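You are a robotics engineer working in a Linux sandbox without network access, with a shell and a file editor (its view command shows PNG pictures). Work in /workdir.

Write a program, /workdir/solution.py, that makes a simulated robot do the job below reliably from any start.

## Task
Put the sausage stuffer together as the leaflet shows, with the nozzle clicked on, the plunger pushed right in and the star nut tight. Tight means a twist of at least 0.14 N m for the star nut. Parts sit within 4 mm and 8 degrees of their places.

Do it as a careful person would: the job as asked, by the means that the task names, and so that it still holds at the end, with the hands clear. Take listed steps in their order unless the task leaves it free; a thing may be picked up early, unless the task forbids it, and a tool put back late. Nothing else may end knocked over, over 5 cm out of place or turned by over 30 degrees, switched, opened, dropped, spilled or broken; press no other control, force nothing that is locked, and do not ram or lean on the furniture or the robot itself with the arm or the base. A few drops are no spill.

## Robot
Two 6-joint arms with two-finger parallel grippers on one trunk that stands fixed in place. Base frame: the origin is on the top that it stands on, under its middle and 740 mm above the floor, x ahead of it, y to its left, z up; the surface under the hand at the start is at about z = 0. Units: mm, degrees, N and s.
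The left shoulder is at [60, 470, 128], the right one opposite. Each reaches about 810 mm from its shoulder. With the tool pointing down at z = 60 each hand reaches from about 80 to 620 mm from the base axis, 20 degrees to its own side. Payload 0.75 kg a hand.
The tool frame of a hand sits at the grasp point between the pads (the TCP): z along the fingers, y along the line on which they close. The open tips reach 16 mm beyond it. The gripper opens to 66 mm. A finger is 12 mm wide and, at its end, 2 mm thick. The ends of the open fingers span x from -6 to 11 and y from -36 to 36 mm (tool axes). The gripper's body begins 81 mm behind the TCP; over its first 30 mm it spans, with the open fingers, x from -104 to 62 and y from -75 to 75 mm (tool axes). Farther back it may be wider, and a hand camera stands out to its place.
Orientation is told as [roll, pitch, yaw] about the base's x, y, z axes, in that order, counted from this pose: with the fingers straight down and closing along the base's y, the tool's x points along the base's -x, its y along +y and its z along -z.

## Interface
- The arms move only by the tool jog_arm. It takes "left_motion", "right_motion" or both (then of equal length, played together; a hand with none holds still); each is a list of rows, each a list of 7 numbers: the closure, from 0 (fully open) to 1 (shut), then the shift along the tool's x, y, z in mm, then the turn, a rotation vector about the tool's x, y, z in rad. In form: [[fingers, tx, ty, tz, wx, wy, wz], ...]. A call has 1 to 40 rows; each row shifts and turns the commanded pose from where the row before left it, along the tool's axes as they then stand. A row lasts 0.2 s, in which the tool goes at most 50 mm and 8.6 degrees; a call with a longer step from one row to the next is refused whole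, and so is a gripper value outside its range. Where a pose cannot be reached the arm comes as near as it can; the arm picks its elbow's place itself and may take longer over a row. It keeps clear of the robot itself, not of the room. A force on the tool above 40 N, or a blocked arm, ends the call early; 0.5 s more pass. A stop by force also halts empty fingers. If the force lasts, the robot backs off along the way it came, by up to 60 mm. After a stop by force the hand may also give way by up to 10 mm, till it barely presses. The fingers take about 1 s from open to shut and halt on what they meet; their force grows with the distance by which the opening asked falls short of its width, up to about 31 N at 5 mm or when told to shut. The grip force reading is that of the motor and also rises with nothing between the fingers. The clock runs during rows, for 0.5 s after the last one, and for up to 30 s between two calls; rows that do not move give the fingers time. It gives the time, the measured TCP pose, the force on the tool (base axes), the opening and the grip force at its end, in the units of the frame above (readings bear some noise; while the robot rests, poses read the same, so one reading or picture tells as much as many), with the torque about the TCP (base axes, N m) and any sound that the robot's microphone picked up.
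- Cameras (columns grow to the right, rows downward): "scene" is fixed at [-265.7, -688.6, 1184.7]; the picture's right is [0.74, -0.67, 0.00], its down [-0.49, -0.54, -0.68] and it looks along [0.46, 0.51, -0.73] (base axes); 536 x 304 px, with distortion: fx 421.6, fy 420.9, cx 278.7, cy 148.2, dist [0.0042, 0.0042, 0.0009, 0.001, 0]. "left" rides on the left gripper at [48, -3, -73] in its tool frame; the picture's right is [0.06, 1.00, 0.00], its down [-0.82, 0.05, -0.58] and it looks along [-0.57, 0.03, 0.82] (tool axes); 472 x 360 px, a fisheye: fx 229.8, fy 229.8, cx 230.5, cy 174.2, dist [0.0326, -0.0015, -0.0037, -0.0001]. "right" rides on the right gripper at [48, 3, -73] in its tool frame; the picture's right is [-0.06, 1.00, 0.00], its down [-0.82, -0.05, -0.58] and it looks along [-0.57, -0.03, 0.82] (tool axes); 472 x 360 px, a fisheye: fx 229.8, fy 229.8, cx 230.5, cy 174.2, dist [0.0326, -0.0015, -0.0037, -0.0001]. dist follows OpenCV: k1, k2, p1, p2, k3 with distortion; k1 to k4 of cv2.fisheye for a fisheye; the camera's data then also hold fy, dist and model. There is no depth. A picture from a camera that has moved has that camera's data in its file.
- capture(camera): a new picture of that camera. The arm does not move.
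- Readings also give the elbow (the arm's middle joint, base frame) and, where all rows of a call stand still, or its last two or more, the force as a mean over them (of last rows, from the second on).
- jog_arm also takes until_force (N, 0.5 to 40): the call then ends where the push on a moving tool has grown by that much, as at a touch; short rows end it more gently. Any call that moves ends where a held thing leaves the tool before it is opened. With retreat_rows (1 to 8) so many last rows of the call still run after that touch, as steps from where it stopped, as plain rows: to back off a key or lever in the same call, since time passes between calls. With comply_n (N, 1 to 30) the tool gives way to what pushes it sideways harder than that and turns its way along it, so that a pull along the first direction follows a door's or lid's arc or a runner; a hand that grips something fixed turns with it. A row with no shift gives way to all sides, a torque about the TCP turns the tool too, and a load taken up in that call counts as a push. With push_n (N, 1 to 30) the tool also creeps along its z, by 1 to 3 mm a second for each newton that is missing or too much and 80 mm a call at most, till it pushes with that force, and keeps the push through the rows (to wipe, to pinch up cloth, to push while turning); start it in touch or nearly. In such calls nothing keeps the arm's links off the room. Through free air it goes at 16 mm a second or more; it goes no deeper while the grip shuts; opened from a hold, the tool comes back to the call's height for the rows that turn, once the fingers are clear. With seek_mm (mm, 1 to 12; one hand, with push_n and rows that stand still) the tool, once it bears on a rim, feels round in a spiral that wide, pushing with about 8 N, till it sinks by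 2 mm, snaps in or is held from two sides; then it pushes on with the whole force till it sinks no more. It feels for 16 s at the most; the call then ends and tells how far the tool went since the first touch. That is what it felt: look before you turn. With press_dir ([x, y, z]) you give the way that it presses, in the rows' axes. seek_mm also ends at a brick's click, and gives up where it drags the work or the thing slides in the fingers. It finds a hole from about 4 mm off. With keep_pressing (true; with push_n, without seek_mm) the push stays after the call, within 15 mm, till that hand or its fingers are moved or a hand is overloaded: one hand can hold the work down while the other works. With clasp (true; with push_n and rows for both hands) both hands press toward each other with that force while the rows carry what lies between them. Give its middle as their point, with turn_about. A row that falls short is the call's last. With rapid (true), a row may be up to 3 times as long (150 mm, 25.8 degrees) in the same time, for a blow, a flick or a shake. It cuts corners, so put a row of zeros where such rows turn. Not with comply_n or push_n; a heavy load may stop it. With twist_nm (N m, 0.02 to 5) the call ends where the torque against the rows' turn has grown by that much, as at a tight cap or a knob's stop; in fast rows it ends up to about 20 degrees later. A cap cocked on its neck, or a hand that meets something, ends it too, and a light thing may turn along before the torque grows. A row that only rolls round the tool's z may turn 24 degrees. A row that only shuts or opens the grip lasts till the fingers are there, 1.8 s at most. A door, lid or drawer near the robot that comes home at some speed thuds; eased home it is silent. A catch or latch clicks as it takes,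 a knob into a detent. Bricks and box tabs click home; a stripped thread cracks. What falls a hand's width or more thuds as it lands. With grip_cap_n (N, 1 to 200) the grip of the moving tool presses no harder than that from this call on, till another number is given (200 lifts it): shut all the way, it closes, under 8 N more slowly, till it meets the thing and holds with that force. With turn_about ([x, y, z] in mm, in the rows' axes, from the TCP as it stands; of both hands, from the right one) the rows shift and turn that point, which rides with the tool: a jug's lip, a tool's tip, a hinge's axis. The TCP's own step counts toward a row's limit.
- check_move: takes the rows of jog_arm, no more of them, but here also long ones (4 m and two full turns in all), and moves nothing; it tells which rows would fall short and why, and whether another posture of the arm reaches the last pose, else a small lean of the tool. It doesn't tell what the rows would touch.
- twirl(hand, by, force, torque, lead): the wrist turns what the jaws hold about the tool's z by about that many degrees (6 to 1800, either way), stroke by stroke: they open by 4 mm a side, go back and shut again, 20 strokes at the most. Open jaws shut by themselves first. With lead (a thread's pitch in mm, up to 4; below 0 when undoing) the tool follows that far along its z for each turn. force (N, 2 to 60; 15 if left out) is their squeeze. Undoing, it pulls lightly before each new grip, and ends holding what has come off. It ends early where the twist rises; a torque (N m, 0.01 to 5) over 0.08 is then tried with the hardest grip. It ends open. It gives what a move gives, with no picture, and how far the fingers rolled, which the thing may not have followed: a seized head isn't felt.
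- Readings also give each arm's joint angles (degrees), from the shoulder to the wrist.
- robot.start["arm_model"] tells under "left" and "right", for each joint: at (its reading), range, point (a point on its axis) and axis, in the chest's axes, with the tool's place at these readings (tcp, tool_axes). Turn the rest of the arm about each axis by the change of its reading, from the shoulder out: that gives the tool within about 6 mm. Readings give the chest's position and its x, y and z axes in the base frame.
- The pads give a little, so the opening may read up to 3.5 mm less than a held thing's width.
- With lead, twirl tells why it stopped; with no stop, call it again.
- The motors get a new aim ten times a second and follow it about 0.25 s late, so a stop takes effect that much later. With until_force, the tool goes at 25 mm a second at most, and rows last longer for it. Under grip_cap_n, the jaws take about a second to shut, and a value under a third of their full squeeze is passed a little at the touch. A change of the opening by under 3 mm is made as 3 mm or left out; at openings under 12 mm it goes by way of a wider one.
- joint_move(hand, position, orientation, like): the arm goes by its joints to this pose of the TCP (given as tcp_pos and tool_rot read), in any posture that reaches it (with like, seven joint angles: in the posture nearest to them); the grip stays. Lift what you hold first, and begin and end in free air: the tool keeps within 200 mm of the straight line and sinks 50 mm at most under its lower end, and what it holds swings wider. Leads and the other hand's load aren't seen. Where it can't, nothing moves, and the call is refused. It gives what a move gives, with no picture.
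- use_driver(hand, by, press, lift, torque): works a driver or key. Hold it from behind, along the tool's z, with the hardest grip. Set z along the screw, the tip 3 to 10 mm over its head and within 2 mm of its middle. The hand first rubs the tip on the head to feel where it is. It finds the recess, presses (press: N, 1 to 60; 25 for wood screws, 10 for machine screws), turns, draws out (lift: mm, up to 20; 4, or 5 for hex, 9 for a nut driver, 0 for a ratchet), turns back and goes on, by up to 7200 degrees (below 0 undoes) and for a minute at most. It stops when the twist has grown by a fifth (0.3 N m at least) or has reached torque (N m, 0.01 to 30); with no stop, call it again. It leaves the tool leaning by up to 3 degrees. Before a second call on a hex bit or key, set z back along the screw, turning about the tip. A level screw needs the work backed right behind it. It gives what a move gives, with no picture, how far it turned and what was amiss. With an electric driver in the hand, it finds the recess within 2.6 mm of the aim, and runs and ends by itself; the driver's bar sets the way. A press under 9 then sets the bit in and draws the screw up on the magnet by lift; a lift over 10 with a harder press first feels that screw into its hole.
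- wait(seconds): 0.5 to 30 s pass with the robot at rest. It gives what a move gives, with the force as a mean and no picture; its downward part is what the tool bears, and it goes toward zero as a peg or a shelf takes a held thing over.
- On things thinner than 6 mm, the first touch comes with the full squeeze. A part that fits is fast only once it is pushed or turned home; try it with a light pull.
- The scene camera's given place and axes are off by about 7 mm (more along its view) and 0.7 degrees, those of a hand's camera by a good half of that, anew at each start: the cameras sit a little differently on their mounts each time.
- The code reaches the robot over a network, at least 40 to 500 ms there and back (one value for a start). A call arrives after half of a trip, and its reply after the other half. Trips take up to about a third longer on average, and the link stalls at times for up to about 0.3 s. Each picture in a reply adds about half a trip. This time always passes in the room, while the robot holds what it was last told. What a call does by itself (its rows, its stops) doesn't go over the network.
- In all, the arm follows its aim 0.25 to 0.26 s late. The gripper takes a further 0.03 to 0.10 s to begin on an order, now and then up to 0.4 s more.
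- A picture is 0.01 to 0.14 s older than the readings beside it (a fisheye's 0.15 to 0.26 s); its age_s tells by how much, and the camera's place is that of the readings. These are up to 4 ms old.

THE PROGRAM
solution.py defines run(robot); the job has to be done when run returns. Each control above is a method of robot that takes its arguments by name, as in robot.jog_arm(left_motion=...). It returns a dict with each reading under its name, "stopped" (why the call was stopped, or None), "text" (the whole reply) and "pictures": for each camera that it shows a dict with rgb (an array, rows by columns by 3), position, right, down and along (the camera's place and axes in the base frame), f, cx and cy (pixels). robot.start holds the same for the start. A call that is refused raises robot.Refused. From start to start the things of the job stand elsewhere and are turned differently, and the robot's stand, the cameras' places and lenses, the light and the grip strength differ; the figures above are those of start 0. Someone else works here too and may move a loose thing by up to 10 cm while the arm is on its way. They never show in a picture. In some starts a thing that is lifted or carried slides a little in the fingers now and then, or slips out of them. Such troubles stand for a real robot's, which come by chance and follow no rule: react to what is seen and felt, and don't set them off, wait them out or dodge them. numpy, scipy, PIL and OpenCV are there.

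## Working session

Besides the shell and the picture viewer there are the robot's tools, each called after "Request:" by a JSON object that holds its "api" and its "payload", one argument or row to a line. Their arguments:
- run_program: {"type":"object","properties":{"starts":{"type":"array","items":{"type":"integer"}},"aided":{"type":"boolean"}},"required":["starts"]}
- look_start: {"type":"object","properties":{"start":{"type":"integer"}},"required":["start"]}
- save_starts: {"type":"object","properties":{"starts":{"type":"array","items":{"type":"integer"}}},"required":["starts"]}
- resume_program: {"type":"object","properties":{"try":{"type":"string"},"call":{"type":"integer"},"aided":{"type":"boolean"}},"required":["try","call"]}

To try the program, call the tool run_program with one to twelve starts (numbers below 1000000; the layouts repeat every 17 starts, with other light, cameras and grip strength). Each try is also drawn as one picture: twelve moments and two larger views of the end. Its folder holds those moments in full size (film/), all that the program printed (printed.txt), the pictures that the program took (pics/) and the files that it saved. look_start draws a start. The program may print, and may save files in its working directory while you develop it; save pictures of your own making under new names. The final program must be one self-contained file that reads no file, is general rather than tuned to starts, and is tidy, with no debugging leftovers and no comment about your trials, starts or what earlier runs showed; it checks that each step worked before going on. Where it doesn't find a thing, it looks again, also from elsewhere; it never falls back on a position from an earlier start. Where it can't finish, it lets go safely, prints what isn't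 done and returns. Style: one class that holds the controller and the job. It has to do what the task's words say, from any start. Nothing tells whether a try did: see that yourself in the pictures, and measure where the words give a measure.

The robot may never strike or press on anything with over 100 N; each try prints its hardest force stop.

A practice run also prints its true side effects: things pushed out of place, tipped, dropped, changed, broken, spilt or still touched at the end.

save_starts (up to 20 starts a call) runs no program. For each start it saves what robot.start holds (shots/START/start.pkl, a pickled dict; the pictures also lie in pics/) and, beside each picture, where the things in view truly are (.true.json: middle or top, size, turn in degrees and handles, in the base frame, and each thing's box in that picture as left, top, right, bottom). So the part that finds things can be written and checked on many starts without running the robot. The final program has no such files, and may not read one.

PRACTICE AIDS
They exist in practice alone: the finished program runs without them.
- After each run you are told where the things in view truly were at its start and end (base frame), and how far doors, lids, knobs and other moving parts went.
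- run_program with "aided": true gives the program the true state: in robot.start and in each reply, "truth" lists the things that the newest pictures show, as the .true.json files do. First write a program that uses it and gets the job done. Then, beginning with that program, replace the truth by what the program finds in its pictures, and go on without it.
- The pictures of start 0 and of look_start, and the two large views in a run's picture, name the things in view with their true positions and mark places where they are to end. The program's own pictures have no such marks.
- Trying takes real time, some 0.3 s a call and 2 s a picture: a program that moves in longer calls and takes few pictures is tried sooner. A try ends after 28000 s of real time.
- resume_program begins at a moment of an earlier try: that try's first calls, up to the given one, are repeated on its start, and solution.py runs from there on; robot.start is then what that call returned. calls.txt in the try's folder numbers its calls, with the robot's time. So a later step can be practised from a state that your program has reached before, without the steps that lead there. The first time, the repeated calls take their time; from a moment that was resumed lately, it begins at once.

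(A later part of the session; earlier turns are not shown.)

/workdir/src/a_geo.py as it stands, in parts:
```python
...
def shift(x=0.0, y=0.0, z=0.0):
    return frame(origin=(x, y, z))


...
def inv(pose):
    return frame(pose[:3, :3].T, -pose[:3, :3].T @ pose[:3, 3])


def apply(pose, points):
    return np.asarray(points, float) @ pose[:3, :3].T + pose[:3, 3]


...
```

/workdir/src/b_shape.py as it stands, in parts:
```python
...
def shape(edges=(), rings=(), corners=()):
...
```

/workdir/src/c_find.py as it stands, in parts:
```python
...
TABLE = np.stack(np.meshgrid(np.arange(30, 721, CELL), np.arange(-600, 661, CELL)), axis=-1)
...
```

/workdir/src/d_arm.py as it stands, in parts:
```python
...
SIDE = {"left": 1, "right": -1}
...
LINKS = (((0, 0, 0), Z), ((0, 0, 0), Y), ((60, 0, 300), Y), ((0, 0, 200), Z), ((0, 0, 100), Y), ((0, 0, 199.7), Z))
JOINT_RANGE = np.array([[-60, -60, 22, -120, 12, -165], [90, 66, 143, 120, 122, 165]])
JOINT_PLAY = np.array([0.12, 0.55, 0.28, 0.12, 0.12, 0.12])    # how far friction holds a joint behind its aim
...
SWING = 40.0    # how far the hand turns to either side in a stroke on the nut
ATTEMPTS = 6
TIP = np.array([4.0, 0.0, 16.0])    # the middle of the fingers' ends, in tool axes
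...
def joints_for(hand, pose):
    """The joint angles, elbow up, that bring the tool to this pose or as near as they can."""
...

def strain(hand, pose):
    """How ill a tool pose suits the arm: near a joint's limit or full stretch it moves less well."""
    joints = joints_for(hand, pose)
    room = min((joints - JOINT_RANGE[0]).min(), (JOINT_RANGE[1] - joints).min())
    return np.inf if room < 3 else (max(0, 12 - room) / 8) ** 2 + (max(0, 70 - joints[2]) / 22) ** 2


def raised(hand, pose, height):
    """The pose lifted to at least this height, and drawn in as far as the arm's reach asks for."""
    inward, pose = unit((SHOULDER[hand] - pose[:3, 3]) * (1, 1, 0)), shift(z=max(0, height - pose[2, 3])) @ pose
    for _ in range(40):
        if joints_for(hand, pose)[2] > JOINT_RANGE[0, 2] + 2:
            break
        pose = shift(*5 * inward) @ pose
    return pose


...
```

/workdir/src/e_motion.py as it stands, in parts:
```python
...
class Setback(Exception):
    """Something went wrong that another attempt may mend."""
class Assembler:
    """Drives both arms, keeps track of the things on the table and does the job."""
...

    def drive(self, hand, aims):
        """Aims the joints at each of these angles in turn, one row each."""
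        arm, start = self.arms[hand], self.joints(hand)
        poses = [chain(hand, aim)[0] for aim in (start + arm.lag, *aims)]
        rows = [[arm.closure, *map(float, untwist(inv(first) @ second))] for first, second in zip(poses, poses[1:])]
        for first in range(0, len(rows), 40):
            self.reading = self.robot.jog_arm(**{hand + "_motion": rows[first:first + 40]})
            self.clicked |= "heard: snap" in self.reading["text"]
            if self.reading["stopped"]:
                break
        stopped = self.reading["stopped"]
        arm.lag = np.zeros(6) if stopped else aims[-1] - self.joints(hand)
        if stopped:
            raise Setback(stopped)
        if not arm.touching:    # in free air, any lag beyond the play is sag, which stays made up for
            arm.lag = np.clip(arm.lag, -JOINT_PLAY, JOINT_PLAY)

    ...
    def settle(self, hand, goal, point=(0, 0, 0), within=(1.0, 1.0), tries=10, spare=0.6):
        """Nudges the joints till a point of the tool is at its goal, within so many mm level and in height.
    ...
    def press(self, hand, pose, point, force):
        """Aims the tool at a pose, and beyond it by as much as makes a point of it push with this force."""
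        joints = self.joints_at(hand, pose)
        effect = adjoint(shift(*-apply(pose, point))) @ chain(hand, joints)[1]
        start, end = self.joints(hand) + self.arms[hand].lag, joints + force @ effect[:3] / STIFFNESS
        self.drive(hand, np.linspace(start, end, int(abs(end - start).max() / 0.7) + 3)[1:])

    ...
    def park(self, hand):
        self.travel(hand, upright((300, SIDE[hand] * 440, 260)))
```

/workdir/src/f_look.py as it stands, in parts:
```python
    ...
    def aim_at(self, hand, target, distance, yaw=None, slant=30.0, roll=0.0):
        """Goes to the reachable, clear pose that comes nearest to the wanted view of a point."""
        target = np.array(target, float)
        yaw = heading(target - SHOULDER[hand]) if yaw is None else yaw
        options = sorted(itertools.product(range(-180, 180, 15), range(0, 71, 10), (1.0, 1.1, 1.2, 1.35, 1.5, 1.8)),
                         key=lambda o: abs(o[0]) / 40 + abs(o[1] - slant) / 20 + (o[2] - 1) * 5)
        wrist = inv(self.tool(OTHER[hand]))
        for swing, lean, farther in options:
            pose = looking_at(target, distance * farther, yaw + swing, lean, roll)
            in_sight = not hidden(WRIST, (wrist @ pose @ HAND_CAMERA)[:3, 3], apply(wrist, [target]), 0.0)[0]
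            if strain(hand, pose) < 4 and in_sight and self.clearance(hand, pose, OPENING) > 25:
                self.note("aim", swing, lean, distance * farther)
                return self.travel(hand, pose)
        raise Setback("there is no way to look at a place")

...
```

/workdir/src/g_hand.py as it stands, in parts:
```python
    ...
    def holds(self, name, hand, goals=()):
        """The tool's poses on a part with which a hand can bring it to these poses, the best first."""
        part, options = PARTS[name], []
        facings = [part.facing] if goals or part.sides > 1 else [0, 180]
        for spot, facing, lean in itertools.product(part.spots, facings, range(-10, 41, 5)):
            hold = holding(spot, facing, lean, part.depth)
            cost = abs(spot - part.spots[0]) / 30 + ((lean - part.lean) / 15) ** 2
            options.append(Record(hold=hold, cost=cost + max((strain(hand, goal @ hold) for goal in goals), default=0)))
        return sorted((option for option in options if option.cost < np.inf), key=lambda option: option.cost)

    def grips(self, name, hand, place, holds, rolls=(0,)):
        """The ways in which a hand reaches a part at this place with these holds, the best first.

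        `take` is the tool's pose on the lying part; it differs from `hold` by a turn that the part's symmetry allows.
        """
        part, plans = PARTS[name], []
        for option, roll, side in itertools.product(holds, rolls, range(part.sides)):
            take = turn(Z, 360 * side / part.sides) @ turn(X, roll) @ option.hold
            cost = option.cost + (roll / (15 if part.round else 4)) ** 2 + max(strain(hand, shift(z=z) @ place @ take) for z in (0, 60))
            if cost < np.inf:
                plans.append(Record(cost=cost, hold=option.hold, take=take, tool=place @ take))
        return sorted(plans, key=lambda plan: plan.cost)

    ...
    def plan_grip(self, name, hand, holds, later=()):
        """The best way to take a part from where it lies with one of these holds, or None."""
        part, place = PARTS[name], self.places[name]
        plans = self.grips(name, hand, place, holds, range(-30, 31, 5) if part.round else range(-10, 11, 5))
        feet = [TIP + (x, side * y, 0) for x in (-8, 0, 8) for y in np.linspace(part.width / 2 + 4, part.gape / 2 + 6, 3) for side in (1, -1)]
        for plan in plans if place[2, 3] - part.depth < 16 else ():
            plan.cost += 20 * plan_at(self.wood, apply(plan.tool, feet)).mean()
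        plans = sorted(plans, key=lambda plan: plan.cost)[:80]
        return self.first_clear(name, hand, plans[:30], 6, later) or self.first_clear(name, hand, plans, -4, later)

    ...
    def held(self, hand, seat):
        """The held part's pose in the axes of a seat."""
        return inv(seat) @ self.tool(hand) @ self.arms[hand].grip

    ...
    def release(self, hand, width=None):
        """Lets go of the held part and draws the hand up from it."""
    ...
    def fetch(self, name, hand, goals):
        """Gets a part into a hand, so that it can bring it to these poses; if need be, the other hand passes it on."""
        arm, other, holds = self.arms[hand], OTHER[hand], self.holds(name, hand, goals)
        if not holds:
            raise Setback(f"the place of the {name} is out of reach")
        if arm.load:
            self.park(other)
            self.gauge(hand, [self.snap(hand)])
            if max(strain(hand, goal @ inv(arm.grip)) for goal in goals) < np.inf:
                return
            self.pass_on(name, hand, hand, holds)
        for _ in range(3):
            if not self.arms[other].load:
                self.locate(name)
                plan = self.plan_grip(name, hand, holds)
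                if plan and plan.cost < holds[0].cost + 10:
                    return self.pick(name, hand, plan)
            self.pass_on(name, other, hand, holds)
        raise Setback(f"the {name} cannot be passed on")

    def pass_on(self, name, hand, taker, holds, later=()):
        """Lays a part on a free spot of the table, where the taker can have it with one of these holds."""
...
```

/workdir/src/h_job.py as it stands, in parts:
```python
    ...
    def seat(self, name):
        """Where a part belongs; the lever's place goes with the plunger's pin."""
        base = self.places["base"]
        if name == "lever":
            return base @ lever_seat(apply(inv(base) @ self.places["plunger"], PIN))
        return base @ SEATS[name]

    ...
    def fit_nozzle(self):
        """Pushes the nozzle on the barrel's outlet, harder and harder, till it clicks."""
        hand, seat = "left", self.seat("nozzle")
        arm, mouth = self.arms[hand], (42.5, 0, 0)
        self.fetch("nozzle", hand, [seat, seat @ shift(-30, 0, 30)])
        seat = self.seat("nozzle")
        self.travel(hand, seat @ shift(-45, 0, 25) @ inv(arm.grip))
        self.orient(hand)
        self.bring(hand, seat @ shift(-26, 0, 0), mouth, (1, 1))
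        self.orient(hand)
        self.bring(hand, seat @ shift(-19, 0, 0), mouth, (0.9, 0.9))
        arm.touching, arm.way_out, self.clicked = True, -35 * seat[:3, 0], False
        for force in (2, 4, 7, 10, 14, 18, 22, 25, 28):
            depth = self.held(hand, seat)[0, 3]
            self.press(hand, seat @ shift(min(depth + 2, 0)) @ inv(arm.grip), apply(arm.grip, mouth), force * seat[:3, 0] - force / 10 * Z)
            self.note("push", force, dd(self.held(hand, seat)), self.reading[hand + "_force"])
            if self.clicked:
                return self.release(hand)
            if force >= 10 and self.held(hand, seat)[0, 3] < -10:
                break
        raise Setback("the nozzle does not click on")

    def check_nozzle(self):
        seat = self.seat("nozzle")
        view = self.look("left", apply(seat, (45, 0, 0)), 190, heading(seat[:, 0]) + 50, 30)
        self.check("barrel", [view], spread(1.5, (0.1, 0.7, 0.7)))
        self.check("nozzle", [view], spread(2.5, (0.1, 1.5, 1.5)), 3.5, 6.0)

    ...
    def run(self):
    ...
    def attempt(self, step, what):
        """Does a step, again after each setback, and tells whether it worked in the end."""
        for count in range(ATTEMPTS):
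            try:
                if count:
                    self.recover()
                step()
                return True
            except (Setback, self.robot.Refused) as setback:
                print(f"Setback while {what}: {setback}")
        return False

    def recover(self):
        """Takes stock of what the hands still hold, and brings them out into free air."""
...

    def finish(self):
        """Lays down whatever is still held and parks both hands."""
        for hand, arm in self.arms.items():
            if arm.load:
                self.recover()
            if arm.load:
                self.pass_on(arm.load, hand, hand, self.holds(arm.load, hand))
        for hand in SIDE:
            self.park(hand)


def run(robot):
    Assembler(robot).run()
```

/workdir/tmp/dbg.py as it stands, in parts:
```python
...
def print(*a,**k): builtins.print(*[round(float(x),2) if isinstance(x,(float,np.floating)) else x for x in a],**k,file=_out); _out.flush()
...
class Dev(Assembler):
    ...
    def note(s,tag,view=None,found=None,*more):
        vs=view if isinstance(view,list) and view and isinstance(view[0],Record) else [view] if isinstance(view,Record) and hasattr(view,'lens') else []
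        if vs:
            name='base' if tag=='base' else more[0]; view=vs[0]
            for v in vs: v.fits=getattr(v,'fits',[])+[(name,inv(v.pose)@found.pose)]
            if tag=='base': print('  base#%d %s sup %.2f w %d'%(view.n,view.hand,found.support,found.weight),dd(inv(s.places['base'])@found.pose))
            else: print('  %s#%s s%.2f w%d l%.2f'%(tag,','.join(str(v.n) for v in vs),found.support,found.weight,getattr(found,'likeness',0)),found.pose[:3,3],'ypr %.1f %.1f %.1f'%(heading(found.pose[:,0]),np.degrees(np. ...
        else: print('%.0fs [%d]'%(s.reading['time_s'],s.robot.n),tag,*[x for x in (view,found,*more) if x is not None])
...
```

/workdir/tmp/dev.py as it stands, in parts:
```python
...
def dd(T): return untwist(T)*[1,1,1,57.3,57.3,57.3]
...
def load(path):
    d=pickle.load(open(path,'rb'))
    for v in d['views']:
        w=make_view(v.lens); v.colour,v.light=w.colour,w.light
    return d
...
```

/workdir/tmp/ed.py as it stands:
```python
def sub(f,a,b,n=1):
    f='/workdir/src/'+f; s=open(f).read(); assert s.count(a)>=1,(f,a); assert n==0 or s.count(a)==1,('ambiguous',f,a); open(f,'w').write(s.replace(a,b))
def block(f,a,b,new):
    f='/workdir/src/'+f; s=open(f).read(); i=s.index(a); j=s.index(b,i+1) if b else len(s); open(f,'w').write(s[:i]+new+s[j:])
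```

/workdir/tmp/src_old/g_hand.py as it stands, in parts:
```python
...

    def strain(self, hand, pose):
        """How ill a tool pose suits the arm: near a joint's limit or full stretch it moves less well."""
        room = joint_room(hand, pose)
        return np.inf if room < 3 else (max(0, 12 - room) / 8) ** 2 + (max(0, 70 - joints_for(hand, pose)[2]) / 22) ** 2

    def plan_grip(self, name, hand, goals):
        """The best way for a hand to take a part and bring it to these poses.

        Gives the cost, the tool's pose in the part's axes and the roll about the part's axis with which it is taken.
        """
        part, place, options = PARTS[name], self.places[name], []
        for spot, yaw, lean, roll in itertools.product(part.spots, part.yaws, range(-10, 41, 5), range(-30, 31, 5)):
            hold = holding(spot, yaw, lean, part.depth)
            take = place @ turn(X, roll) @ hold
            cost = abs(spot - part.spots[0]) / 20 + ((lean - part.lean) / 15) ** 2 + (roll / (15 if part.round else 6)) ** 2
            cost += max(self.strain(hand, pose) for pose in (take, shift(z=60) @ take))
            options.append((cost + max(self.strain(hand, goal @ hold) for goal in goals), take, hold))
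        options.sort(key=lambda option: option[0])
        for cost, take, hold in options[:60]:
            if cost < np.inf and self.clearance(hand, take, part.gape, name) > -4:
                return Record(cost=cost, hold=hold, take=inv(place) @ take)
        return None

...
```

```bash
cd /workdir; python3 - <<'E'
exec(open('/workdir/tmp/ed.py').read())
sub('d_arm.py','[90, 66, 143,','[79, 66, 143,')
block('d_arm.py','def strain(','def raised(','')
sub('e_motion.py','''    def drive(self''','''    def strain(self, hand, pose):
        """How ill a tool pose suits the arm: near a joint's limit or full stretch it moves less well."""
        joints = joints_for(hand, pose) - self.arms[hand].offsets
        room = min((joints - JOINT_RANGE[0]).min(), (JOINT_RANGE[1] - joints).min())
        return np.inf if room < 3 else (max(0, 12 - room) / 8) ** 2 + (max(0, 70 - joints[2]) / 22) ** 2

    def drive(self''')
sub('f_look.py','if strain(','if self.strain(')
sub('g_hand.py','max((strain(','max((self.strain(')
sub('g_hand.py','max(strain(','max(self.strain(',0)
sub('g_hand.py','range(-10, 11, 5))','range(-20, 21, 5))')
sub('g_hand.py','''                if plan and plan.cost < holds[0].cost + 10:
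''','''                if plan and (plan.cost < holds[0].cost + 10 or not self.plan_grip(name, other, self.holds(name, other))):
''')
sub('e_motion.py','''        stopped = self.reading["stopped"]
''','''        stopped = self.reading["stopped"]
        if "out of reach" in self.reading["text"] and abs(aims[-1] - self.joints(hand)).max() > 4:
            stopped = f"the {hand} arm falls short"
''')
block('h_job.py','''        arm.touching, arm.way_out, self.clicked = True''','    def check_nozzle','''        arm.way_out, self.clicked = -35 * seat[:3, 0], False
        for depth in (16, 13, 10, 7):
            self.settle(hand, seat @ shift(-depth) @ inv(arm.grip), apply(arm.grip, mouth), (0.8, 0.8), tries=3, spare=np.inf)
            arm.touching = True
            self.note("enter", depth, dd(self.held(hand, seat)), self.reading[hand + "_force"])
        for force in (7, 11, 15, 18, 21, 24, 27, 30):
            depth, clicked = self.held(hand, seat)[0, 3], self.clicked
            self.press(hand, seat @ shift(min(depth + 2, 0)) @ inv(arm.grip), apply(arm.grip, mouth), force * seat[:3, 0] - force / 10 * Z)
            self.note("push", force, dd(self.held(hand, seat)), self.reading[hand + "_force"])
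            if clicked or force >= 11 and self.held(hand, seat)[0, 3] < -10:
                break
        if not self.clicked:
            raise Setback("the nozzle does not click on")
        self.release(hand)

''')
sub('h_job.py','''                if count:
                    self.recover()
''','''                if count:
                    self.recover()
                if count and count % 2 == 0:    # a fresh grip may do better
                    self.empty_hands()
''')
block('h_job.py','    def finish','def run(robot)','''    def empty_hands(self):
        for hand, arm in self.arms.items():
            if arm.load:
                self.pass_on(arm.load, hand, hand, self.holds(arm.load, hand))

    def finish(self):
        """Lays down whatever is still held and parks both hands."""
        if any(arm.load or arm.touching for arm in self.arms.values()):
            self.recover()
            self.empty_hands()
        for hand in SIDE:
            self.park(hand)


''')
sub('d_arm.py','ATTEMPTS = 6','ATTEMPTS = 7')
E
cat > tmp/w5.py <<'E'
exec(open('/workdir/tmp/dev.py').read())
d=pickle.load(open('/workdir/runs/028_start4/log.pkl','rb'))
a=Assembler.__new__(Assembler); a.places=d['places']; a.arms=d['arms']; a.reading=d['calls'][-1][3]; a.note=print; a.wood=np.zeros(TABLE.shape[:2],np.float32)
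s=a.seat('plunger'); e=shift(133,0,.2)
for off in (-2.5,0,2.5):
    a.arms['right'].offsets[0]=off
    hp=a.holds('plunger','right',[s@e@shift(z=50),s@e@shift(-55)]); p=a.plan_grip('plunger','right',hp)
    print(off,p and (p.cost,dd(p.hold),dd(p.take),joints_for('right',p.tool)))
E
python3 tmp/w5.py
```

```text
-2.5 (np.float64(6.47092866588401), array([ -4.45,   0.  ,   4.98, 179.84,  -0.  ,   7.85]), array([ -4.45,   0.43,   4.96, 174.85,   0.33,   7.63]), array([ 73.08,   6.07, 121.78,   7.79,  56.92,   5.57]))
0 (np.float64(3.215840704658831), array([  12.04,    0.  ,    6.23, -179.33,    0.  ,   15.69]), array([ 12.04,   0.54,   6.21, 174.36,  -0.67, -15.25]), array([ 75.8 ,  -4.87, 135.76,   5.24,  38.78,   9.76]))
2.5 (np.float64(2.2562474646404684), array([  11.48,    0.  ,    5.68, -179.84,    0.  ,    7.85]), array([  11.48,    0.  ,    5.68, -179.84,    0.  ,    7.85]), array([ 78.47,  -1.56, 131.21,  -0.82,  45.95,  16.28]))
```

```bash
cd /workdir; ls; wc -l src/*.py; cat mk.sh; cat st.sh; cat lg.sh; cat tmp/x3.py; cat tmp/dbg.py
```

```text
__pycache__
lg.sh
mk.sh
pics
runs
shots
solution.py
src
st.sh
start0
tmp
   75 src/a_geo.py
  125 src/b_shape.py
  127 src/c_find.py
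   95 src/c_things.py
  160 src/c_vision.py
   79 src/d_arm.py
  162 src/e_motion.py
  135 src/f_look.py
  270 src/g_hand.py
  332 src/h_job.py
 1560 total
cd /workdir; cat src/a_geo.py src/b_shape.py src/c_things.py src/c_vision.py src/c_find.py src/[d-h]_*.py "$@" > solution.py; python3 -m py_compile solution.py
# summary of the runs with this number
for r in /workdir/runs/$1_start*; do echo "== $(basename $r) $(grep -a MARK $r/dbg.txt | tail -1)"; grep -a "Setback\|Not done\|put together\|TEXT\|Error" $r/dbg.txt | grep -av "heard: snap" | sed 's/  */ /g' | cut -c1-${2:-130}; done
grep -v "base#\|bias\|fingers\|\] aim\|   sink" /workdir/runs/$1/dbg.txt | sed -n "/${2:-.}/,/${3:-NEVER}/p" | sed 's/  */ /g' | cut -c1-190
def script(a): a.run()


import pickle, time as _time, base64, zlib, traceback
np.set_printoptions(suppress=True,linewidth=200,precision=1)
def dd(T): return untwist(T)*[1,1,1,57.3,57.3,57.3]
import builtins
_out=open('dbg.txt','w')
def print(*a,**k): builtins.print(*[round(float(x),2) if isinstance(x,(float,np.floating)) else x for x in a],**k,file=_out); _out.flush()
class Proxy:
    def __init__(s,r): s._r=r; s.n=0; s.start=r.start; s.Refused=r.Refused; s.calls=[]
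    def __getattr__(s,k):
        f=getattr(s._r,k)
        def g(**a):
            r=f(**a); s.n+=1
            s.calls.append((s.n,k,a,{q:x for q,x in r.items() if q not in('pictures','truth')}))
            extra=[l for l in r['text'].split('\n') if not l.startswith(('time_s','left_','right_','chest','left joints','right joints'))]
            if (extra and k!='capture') or r['stopped']: print('   [%d] TEXT'%s.n,r['stopped'],extra)
            return r
        return g
class Dev(Assembler):
    log=[]
    def __init__(s,robot):
        super().__init__(Proxy(robot))
        if 'STATE' in globals():
            st=pickle.loads(zlib.decompress(base64.b64decode(STATE))); s.robot.n=st.pop('n'); vars(s).update(st)
            s.reading=s.robot._r.start
            if 'left_tcp_pos' not in s.reading: s.reading=st['reading']
    def mark(s,tag):
        st={k:v for k,v in vars(s).items() if k not in('robot',)}; st['n']=s.robot.n
        st['reading']={k:x for k,x in s.reading.items() if k not in('pictures','truth')}
        pickle.dump(st,open('state_%s.pkl'%tag,'wb')); print('MARK',tag,'call',s.robot.n,'t=%.0f'%s.reading['time_s'])
    def note(s,tag,view=None,found=None,*more):
        vs=view if isinstance(view,list) and view and isinstance(view[0],Record) else [view] if isinstance(view,Record) and hasattr(view,'lens') else []
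        if vs:
            name='base' if tag=='base' else more[0]; view=vs[0]
            for v in vs: v.fits=getattr(v,'fits',[])+[(name,inv(v.pose)@found.pose)]
            if tag=='base': print('  base#%d %s sup %.2f w %d'%(view.n,view.hand,found.support,found.weight),dd(inv(s.places['base'])@found.pose))
            else: print('  %s#%s s%.2f w%d l%.2f'%(tag,','.join(str(v.n) for v in vs),found.support,found.weight,getattr(found,'likeness',0)),found.pose[:3,3],'ypr %.1f %.1f %.1f'%(heading(found.pose[:,0]),np.degrees(np.arcsin(found.pose[2,0])),np.degrees(np.arcsin(found.pose[2,1]))),*more)
        else: print('%.0fs [%d]'%(s.reading['time_s'],s.robot.n),tag,*[x for x in (view,found,*more) if x is not None])
    def snap(s,hand):
        v=super().snap(hand); v.n=len(s.log); v.reading={k:x for k,x in s.reading.items() if k!='pictures'}; v.places=dict(s.places)
        v.arms=pickle.loads(pickle.dumps(s.arms)); s.log.append(v)
        for o in s.log[:-(17 if 'leaflet' not in s.places else 6)]:
            if o.light is not None: o.colour=o.light=o.edge_maps=o.tones=None
        return v
    def dump(s):
        for v in s.log: v.colour=v.light=v.edge_maps=v.tones=None
        pickle.dump(dict(views=s.log,places=s.places,arms=s.arms,calls=s.robot.calls),open('log.pkl','wb'))
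def run(robot):
    a=Dev(robot); t=_time.process_time()
    try: script(a)
    except Exception: print(traceback.format_exc()); builtins.print(traceback.format_exc()[-300:])
    finally: a.dump(); print('cpu',_time.process_time()-t,'rss MB',__import__('resource').getrusage(0).ru_maxrss/1024)
```

```bash
cd /workdir; cat src/h_job.py
```

```text
    # ------------------------------------------------------------ the job

    def seat(self, name):
        """Where a part belongs; the lever's place goes with the plunger's pin."""
        base = self.places["base"]
        if name == "lever":
            return base @ lever_seat(apply(inv(base) @ self.places["plunger"], PIN))
        return base @ SEATS[name]

    def check(self, name, views, doubt, mm=3.0, degrees=4.0):
        """Measures a part and makes sure that it sits in its place."""
        if not self.measure(name, views, doubt):
            raise Setback(f"the {name} does not show in its place")
        miss = inv(self.seat(name)) @ self.places[name]
        axes = {"barrel": [X], "nozzle": [X], "nut": [Z]}.get(name, [X, Z])
        if np.linalg.norm(miss[:3, 3]) > mm or max(angle(miss[:3, :3] @ axis, axis) for axis in axes) > degrees:
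            raise Setback(f"the {name} does not sit in its place")

    def fit_barrel(self):
        """Lowers the barrel with the front cradle between its collar and its shoulder."""
        hand, seat = "left", self.seat("barrel")
        arm, neck = self.arms[hand], (-57, 0, 0)
        self.fetch("barrel", hand, [seat, shift(z=60) @ seat])
        seat = self.seat("barrel")
        self.travel(hand, seat @ shift(5, 0, 72) @ inv(arm.grip))
        self.orient(hand)
        self.bring(hand, seat @ shift(5, 0, 55), within=(1.5, 3))
        self.bring(hand, seat @ shift(2, 0, 31), neck)
        self.orient(hand)
        arm.touching = True
        # The shoulder feels along the cradle till the collar is past its top, then leaves it to clear the slot's floor.
        self.glide(hand, seat @ shift(-2, 0, 30) @ inv(arm.grip), speed=5)
        self.note("down", dd(self.held(hand, seat)), self.reading[hand + "_force"])
        self.sink(hand, apply(arm.grip, neck), seat[2, 3] + 21, 3, -2 * seat[:3, 0])
        self.orient(hand)
        self.note("down", dd(self.held(hand, seat)), self.reading[hand + "_force"])
        if apply(self.held(hand, seat), neck)[2] > 23:
            raise Setback("the barrel's collar rests on the cradle")
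        for height in (19.5, 6):
            self.glide(hand, seat @ shift(1.2, 0, height) @ inv(arm.grip), speed=5)
            self.note("down", dd(self.held(hand, seat)), self.reading[hand + "_force"])
        for side in (-1, 1, -1):
            self.sink(hand, arm.grip[:3, 3], seat[2, 3] - 3, 3, 1.5 * side * seat[:3, 0])
            self.orient(hand)
            self.note("down", dd(self.held(hand, seat)), self.reading[hand + "_force"])
            if apply(self.held(hand, seat), neck)[2] < 2.2:
                self.release(hand)
                return self.check("barrel", self.orient(hand), spread(2, (0.1, 1.5, 1)), degrees=2.0)
        raise Setback("the barrel jams in the cradles")

    def fit_nozzle(self):
        """Pushes the nozzle on the barrel's outlet, harder and harder, till it clicks."""
        hand, seat = "left", self.seat("nozzle")
        arm, mouth = self.arms[hand], (42.5, 0, 0)
        self.fetch("nozzle", hand, [seat, seat @ shift(-30, 0, 30)])
        seat = self.seat("nozzle")
        self.travel(hand, seat @ shift(-45, 0, 25) @ inv(arm.grip))
        self.orient(hand)
        self.bring(hand, seat @ shift(-26, 0, 0), mouth, (1, 1))
        self.orient(hand)
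        self.bring(hand, seat @ shift(-19, 0, 0), mouth, (0.9, 0.9))
        arm.way_out, self.clicked = -35 * seat[:3, 0], False
        for depth in (16, 13, 10, 7):
            self.settle(hand, seat @ shift(-depth) @ inv(arm.grip), apply(arm.grip, mouth), (0.8, 0.8), tries=3, spare=np.inf)
            arm.touching = True
            self.note("enter", depth, dd(self.held(hand, seat)), self.reading[hand + "_force"])
        for force in (7, 11, 15, 18, 21, 24, 27, 30):
            depth, clicked = self.held(hand, seat)[0, 3], self.clicked
            self.press(hand, seat @ shift(min(depth + 2, 0)) @ inv(arm.grip), apply(arm.grip, mouth), force * seat[:3, 0] - force / 10 * Z)
            self.note("push", force, dd(self.held(hand, seat)), self.reading[hand + "_force"])
            if clicked or force >= 11 and self.held(hand, seat)[0, 3] < -10:
                break
        if not self.clicked:
            raise Setback("the nozzle does not click on")
        self.release(hand)

    def check_nozzle(self):
        seat = self.seat("nozzle")
        view = self.look("left", apply(seat, (45, 0, 0)), 190, heading(seat[:, 0]) + 50, 30)
        self.check("barrel", [view], spread(1.5, (0.1, 0.7, 0.7)))
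        self.check("nozzle", [view], spread(2.5, (0.1, 1.5, 1.5)), 3.5, 6.0)

    def fit_plunger(self):
        """Lays the plunger's rod in the guide and slides its head into the barrel, watched by the other hand."""
        hand, watcher, seat = "right", "left", self.seat("plunger")
        arm, head, entry = self.arms[hand], (-108, 0, 0), shift(133, 0, 0.2)
        self.fetch("plunger", hand, [seat @ entry @ shift(z=50), seat @ entry @ shift(-55)])
        self.mark("plungerheld")
        seat = self.seat("plunger")
        entry = seat @ entry
        self.travel(hand, entry @ shift(z=65) @ inv(arm.grip))
        self.orient(hand)
        self.bring(hand, entry @ shift(z=45), within=(1.5, 3))
        self.aim_at(watcher, apply(entry, (-100, 0, 0)), 210, heading(seat[:, 0]) + 70, 45)
        self.orient(hand, watcher)
        self.bring(hand, entry @ shift(z=18), (-68, 0, 0))
        self.sink(hand, apply(arm.grip, (-68, 0, 0)), seat[2, 3] + 4, 3)
        arm.touching = False
        for _ in range(2):
            self.bring(hand, entry @ shift(*head) @ turn(Y, -1.5) @ inv(shift(*head)), head, (1.0, 1.0))
            self.orient(hand, watcher)
        # The head enters with the shoulder at rest, whose friction would make it jump.
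        for depth in (2, 5, 8, 11, 14):
            self.settle(hand, entry @ shift(-depth) @ inv(arm.grip), apply(arm.grip, head), (0.8, 0.8), tries=3, spare=np.inf)
            arm.touching = depth > 4
            self.note("enter", depth, dd(self.held(hand, entry)), apply(self.held(hand, entry), head) - head, self.reading[hand + "_force"])
        for depth in (20, 29, 40):
            arm.way_out = seat[:3, 0] * depth
            self.glide(hand, entry @ shift(-depth) @ inv(arm.grip), speed=5)
            self.note("slide", depth, dd(self.held(hand, entry)), self.reading[hand + "_force"])
            if self.held(hand, entry)[0, 3] > 7 - depth:
                break
        self.orient(hand, watcher)
        self.note("in", dd(self.held(hand, entry)), self.reading[hand + "_force"])
        arm.way_out = -seat[:3, 0] * self.held(hand, entry)[0, 3]
        if self.held(hand, entry)[0, 3] > -28:
            raise Setback("the plunger's head catches on the barrel")
        self.release(hand)

    def push_plunger(self):
        """Pushes the plunger right in, with the fingers against the end of its rod."""
        hand, seat = "right", self.seat("plunger")
        arm, pusher = self.arms[hand], upright((108, 0, -6), 180, 22) @ shift(1.3, 0, -16)
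        self.park("left")
        self.travel(hand, seat @ shift((inv(seat) @ self.places["plunger"])[0, 3] + 15, 0, 45) @ pusher)
        self.measure("plunger", self.orient(hand), spread((6, 0.5, 0.5), (1.5, 0.3, 0.3)))
        out = max((inv(seat) @ self.places["plunger"])[0, 3], 1)
        self.fingers(hand, 6)
        self.glide(hand, seat @ shift(out + 10) @ pusher, speed=12)
        self.settle(hand, seat @ shift(out + 10) @ pusher, TIP, (1.5, 1.5))
        for depth in np.linspace(out, 1, int(out / 25) + 2):
            self.glide(hand, seat @ shift(depth) @ pusher, speed=8)
            self.places["plunger"] = seat @ shift(depth)
            self.note("shove", depth, dd(inv(seat) @ self.tool(hand) @ inv(pusher)), self.reading[hand + "_force"])
        arm.touching = True
        for force in (4, 8):
            self.press(hand, seat @ shift(-1) @ pusher, TIP, -force * seat[:3, 0])
            self.note("shove", force, dd(inv(seat) @ self.tool(hand) @ inv(pusher)), self.reading[hand + "_force"])
        self.press(hand, self.tool(hand), TIP, np.zeros(3))
        arm.touching = False
        self.glide(hand, seat @ shift(15) @ pusher, speed=10)
        self.glide(hand, seat @ shift(15, 0, 45) @ pusher, speed=15)
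        self.fingers(hand, OPENING)
        self.check("plunger", self.orient(hand), spread((6, 0.5, 0.5), (1.5, 0.3, 0.3)), 2.5, 6.0)

    def onto_stud(self, hand, seat, mouth):
        """Lines the mouth of the held part's hole up over the stud, by the cameras of both hands, and sinks it on."""
        arm, tip = self.arms[hand], apply(self.places["base"], STUD)
        for aside in (0 * X, 0 * X, X, -X, Y, -Y):
            aim = tip + 1.3 * aside
            hover = shift(*aim - apply(seat, mouth)) @ seat
            for height, within in ((10, (1, 2)), (4, (0.4, 1.5)), (4, (0.3, 1.5)), (4, (0.3, 1.5))):
                self.bring(hand, shift(z=height) @ hover, mouth, within)
                self.orient(hand, OTHER[hand])
                miss = apply(self.tool(hand) @ arm.grip, mouth) - aim
                self.note("over", miss)
                if np.hypot(*miss[:2]) < 0.6 and 1 < miss[2] < 7:
                    break
            self.sink(hand, apply(arm.grip, mouth), tip[2] - 7, 3)
            self.orient(hand, OTHER[hand])
            miss = apply(self.tool(hand) @ arm.grip, mouth) - tip
            self.note("on", miss)
            if miss[2] < -3 and np.hypot(*miss[:2]) < 4:
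                return
            arm.touching = False
            self.glide(hand, shift(z=10) @ self.tool(hand), speed=8)
        raise Setback(f"the {arm.load} does not go on the stud")

    def fit_lever(self):
        """Sinks the lever's hole on the stud, then its slot on the plunger's pin."""
        goals = [shift(z=height) @ self.seat("lever") for height in (0, 50)]
        hand = "right" if any(option.cost < 1.5 for option in self.holds("lever", "right", goals)) else "left"
        arm, watcher, stud = self.arms[hand], OTHER[hand], apply(self.places["base"], STUD)
        self.fetch("lever", hand, goals)
        self.mark("leverheld")
        seat = self.seat("lever")
        self.travel(hand, shift(z=65) @ seat @ inv(arm.grip))
        self.orient(hand)
        self.bring(hand, shift(z=40) @ seat, HOLE, (1.5, 3))
        self.aim_at(watcher, stud, 190, slant=50)
        self.orient(hand, watcher)
        self.onto_stud(hand, seat @ turn(Y, -2), HOLE)
        self.sink(hand, arm.grip[:3, 3], seat[2, 3] + 1, 3)
        self.orient(hand, watcher)
        self.note("down", dd(self.held(hand, seat)), self.reading[hand + "_force"])
        if self.held(hand, seat)[2, 3] > 8:
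            raise Setback("the lever does not go down on the pin")
        self.release(hand, 34)
        views = self.orient(hand, watcher)
        self.check("lever", views, spread((1.5, 2, 4), (3, 3, 1.5)), 3.5)
        self.measure("plunger", views, spread((3, 0.5, 0.5), (1.5, 0.3, 0.3)))

    def nut_plan(self):
        """The hand that is nearer to the stud, the nut's seat as it faces that hand, and the ends of a stroke."""
        middle = self.seat("nut")[:3, 3]
        hand = min(SIDE, key=lambda hand: np.linalg.norm(middle - SHOULDER[hand]))
        seat = shift(*middle) @ turn(Z, heading(middle - SHOULDER[hand]))
        return hand, seat, [shift(z=15) @ seat @ turn(Z, side * SWING) for side in (1, -1)]

    def clear_nut(self):
        """Gets the nut to the side of the hand that is to turn it, before the other parts bar the way."""
        hand, _, ends = self.nut_plan()
        holds = self.holds("nut", hand, ends)
        later = [(SHAPES[name], self.places["base"] @ SEATS[name]) for name in ("nozzle", "plunger", "lever")]
        for _ in range(4):
            carrier = next((side for side in SIDE if self.arms[side].load), None)
            if not carrier:
                self.locate("nut")
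                if SIDE[hand] * self.places["nut"][1, 3] > 140 and self.plan_grip("nut", hand, holds, later):
                    return
                carrier = hand if self.plan_grip("nut", hand, self.holds("nut", hand)) else OTHER[hand]
            self.pass_on("nut", carrier, hand, *((holds, later) if carrier == hand else (self.holds("nut", hand),)))
        raise Setback("the nut finds no place to wait")

    def start_nut(self):
        """Sinks the nut on the stud and gives it a first turn."""
        hand, seat, ends = self.nut_plan()
        arm, watcher, stud = self.arms[hand], OTHER[hand], apply(self.places["base"], STUD)
        self.fetch("nut", hand, ends)
        self.mark("nutheld")
        seat = seat @ turn(Z, -20 * SIDE[hand])
        self.travel(hand, shift(z=60) @ seat @ inv(arm.grip))
        self.orient(hand)
        self.bring(hand, shift(z=35) @ seat, HUB, (1.5, 3))
        self.aim_at(watcher, stud, 190, slant=60)
        self.orient(hand, watcher)
        self.onto_stud(hand, seat, HUB)
        self.glide(hand, frame(ends[1][:3, :3], (self.tool(hand) @ arm.grip)[:3, 3]) @ inv(arm.grip), speed=15, point=arm.grip[:3, 3])
        self.release(hand, 44)
        self.check("nut", self.orient(hand, watcher), spread((2, 2, 3), (2, 2, 20)), 11.0, 8.0)

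    def tighten_nut(self):
        """Turns the nut down stroke by stroke, till its twist is well beyond what the arm's own friction shows."""
        hand, seat, ends = self.nut_plan()
        arm, hold = self.arms[hand], self.holds("nut", hand, ends)[0].hold

        def tool_at(swing):
            return frame(seat[:3, :3], self.places["nut"][:3, 3]) @ turn(Z, swing) @ hold

        def swing_to(swing):
            self.glide(hand, tool_at(swing), speed=21, point=inv(hold)[:3, 3])
            return self.reading[hand + "_torque"][2]

        self.park(OTHER[hand])
        self.travel(hand, shift(z=45) @ tool_at(SWING))
        self.spot("nut", hand, spread(3, (0.3, 0.3, 20)))
        swing_to(SWING)
        idle, twists = swing_to(-SWING), [0.0]
        for stroke in range(50):
            self.fingers(hand, 44)
            arm.touching = False
            swing_to(SWING)
            if stroke % 3 == 0:
                self.spot("nut", hand, spread(1.5, (0.3, 0.3, 20)))
            self.settle(hand, tool_at(SWING), TIP, (1.5, 2), tries=5)
            self.fingers(hand, 0)
            arm.touching = True
            down = self.places["nut"][2, 3] < seat[2, 3] + 2.5
            twists.append(0.0)
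            for swing in np.linspace(SWING, -SWING, 9 if down else 2)[1:]:
                twists[-1] = max(twists[-1], swing_to(swing) - idle)
                if twists[-1] > FIRM:
                    break
            self.note("stroke", stroke, twists[-1], idle, self.places["nut"][2, 3] - seat[2, 3], self.reading[hand + "_grip_width"])
            if down and min(twists[-2:]) > TIGHT + 0.06:
                break
        self.fingers(hand, 44)
        self.withdraw(hand)
        if twists[-1] < TIGHT:
            raise Setback("the nut does not come tight")
        self.check("nut", self.orient(hand), spread(2, (1, 1, 20)), 4.0)

    def run(self):
        steps = ((self.find_base, "finding the base"), (self.survey, "finding the parts"),
                 (self.fit_barrel, "seating the barrel"), (self.clear_nut, "moving the nut aside"),
                 (self.fit_nozzle, "clicking the nozzle on"), (self.check_nozzle, "checking the nozzle"),
                 (self.fit_plunger, "putting the plunger in"), (self.push_plunger, "pushing the plunger right in"),
                 (self.fit_lever, "putting the lever on"), (self.start_nut, "starting the nut"),
                 (self.tighten_nut, "tightening the nut"))
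        for index, (step, what) in enumerate(steps):
            if index < getattr(self, "done", 0): continue  # self.note(
            if not self.attempt(step, what):
                print("Not done:", ", ".join(what for _, what in steps[index:]))
                break
            self.done = index + 1  # self.note(
            self.mark(step.__name__)
        else:
            print("The stuffer is put together.")
        self.attempt(self.finish, "clearing the hands")

    def attempt(self, step, what):
        """Does a step, again after each setback, and tells whether it worked in the end."""
        for count in range(ATTEMPTS):
            try:
                if count:
                    self.recover()
                if count and count % 2 == 0:    # a fresh grip may do better
                    self.empty_hands()
                step()
                return True
            except (Setback, self.robot.Refused) as setback:
                print(f"Setback while {what}: {setback}")
        return False

    def recover(self):
        """Takes stock of what the hands still hold, and brings them out into free air."""
        for hand, arm in self.arms.items():
            if arm.load and not self.gripping(hand):
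                self.places[arm.load], arm.load = self.tool(hand) @ arm.grip, None
            if not arm.load:
                self.fingers(hand, min(max(self.reading[hand + "_grip_width"] + 12, 40), OPENING))
            elif arm.way_out is not None:
                self.glide(hand, shift(*arm.way_out) @ self.tool(hand), speed=5)
            self.withdraw(hand)

    def empty_hands(self):
        for hand, arm in self.arms.items():
            if arm.load:
                self.pass_on(arm.load, hand, hand, self.holds(arm.load, hand))

    def finish(self):
        """Lays down whatever is still held and parks both hands."""
        if any(arm.load or arm.touching for arm in self.arms.values()):
            self.recover()
            self.empty_hands()
        for hand in SIDE:
            self.park(hand)


def run(robot):
    Assembler(robot).run()
```

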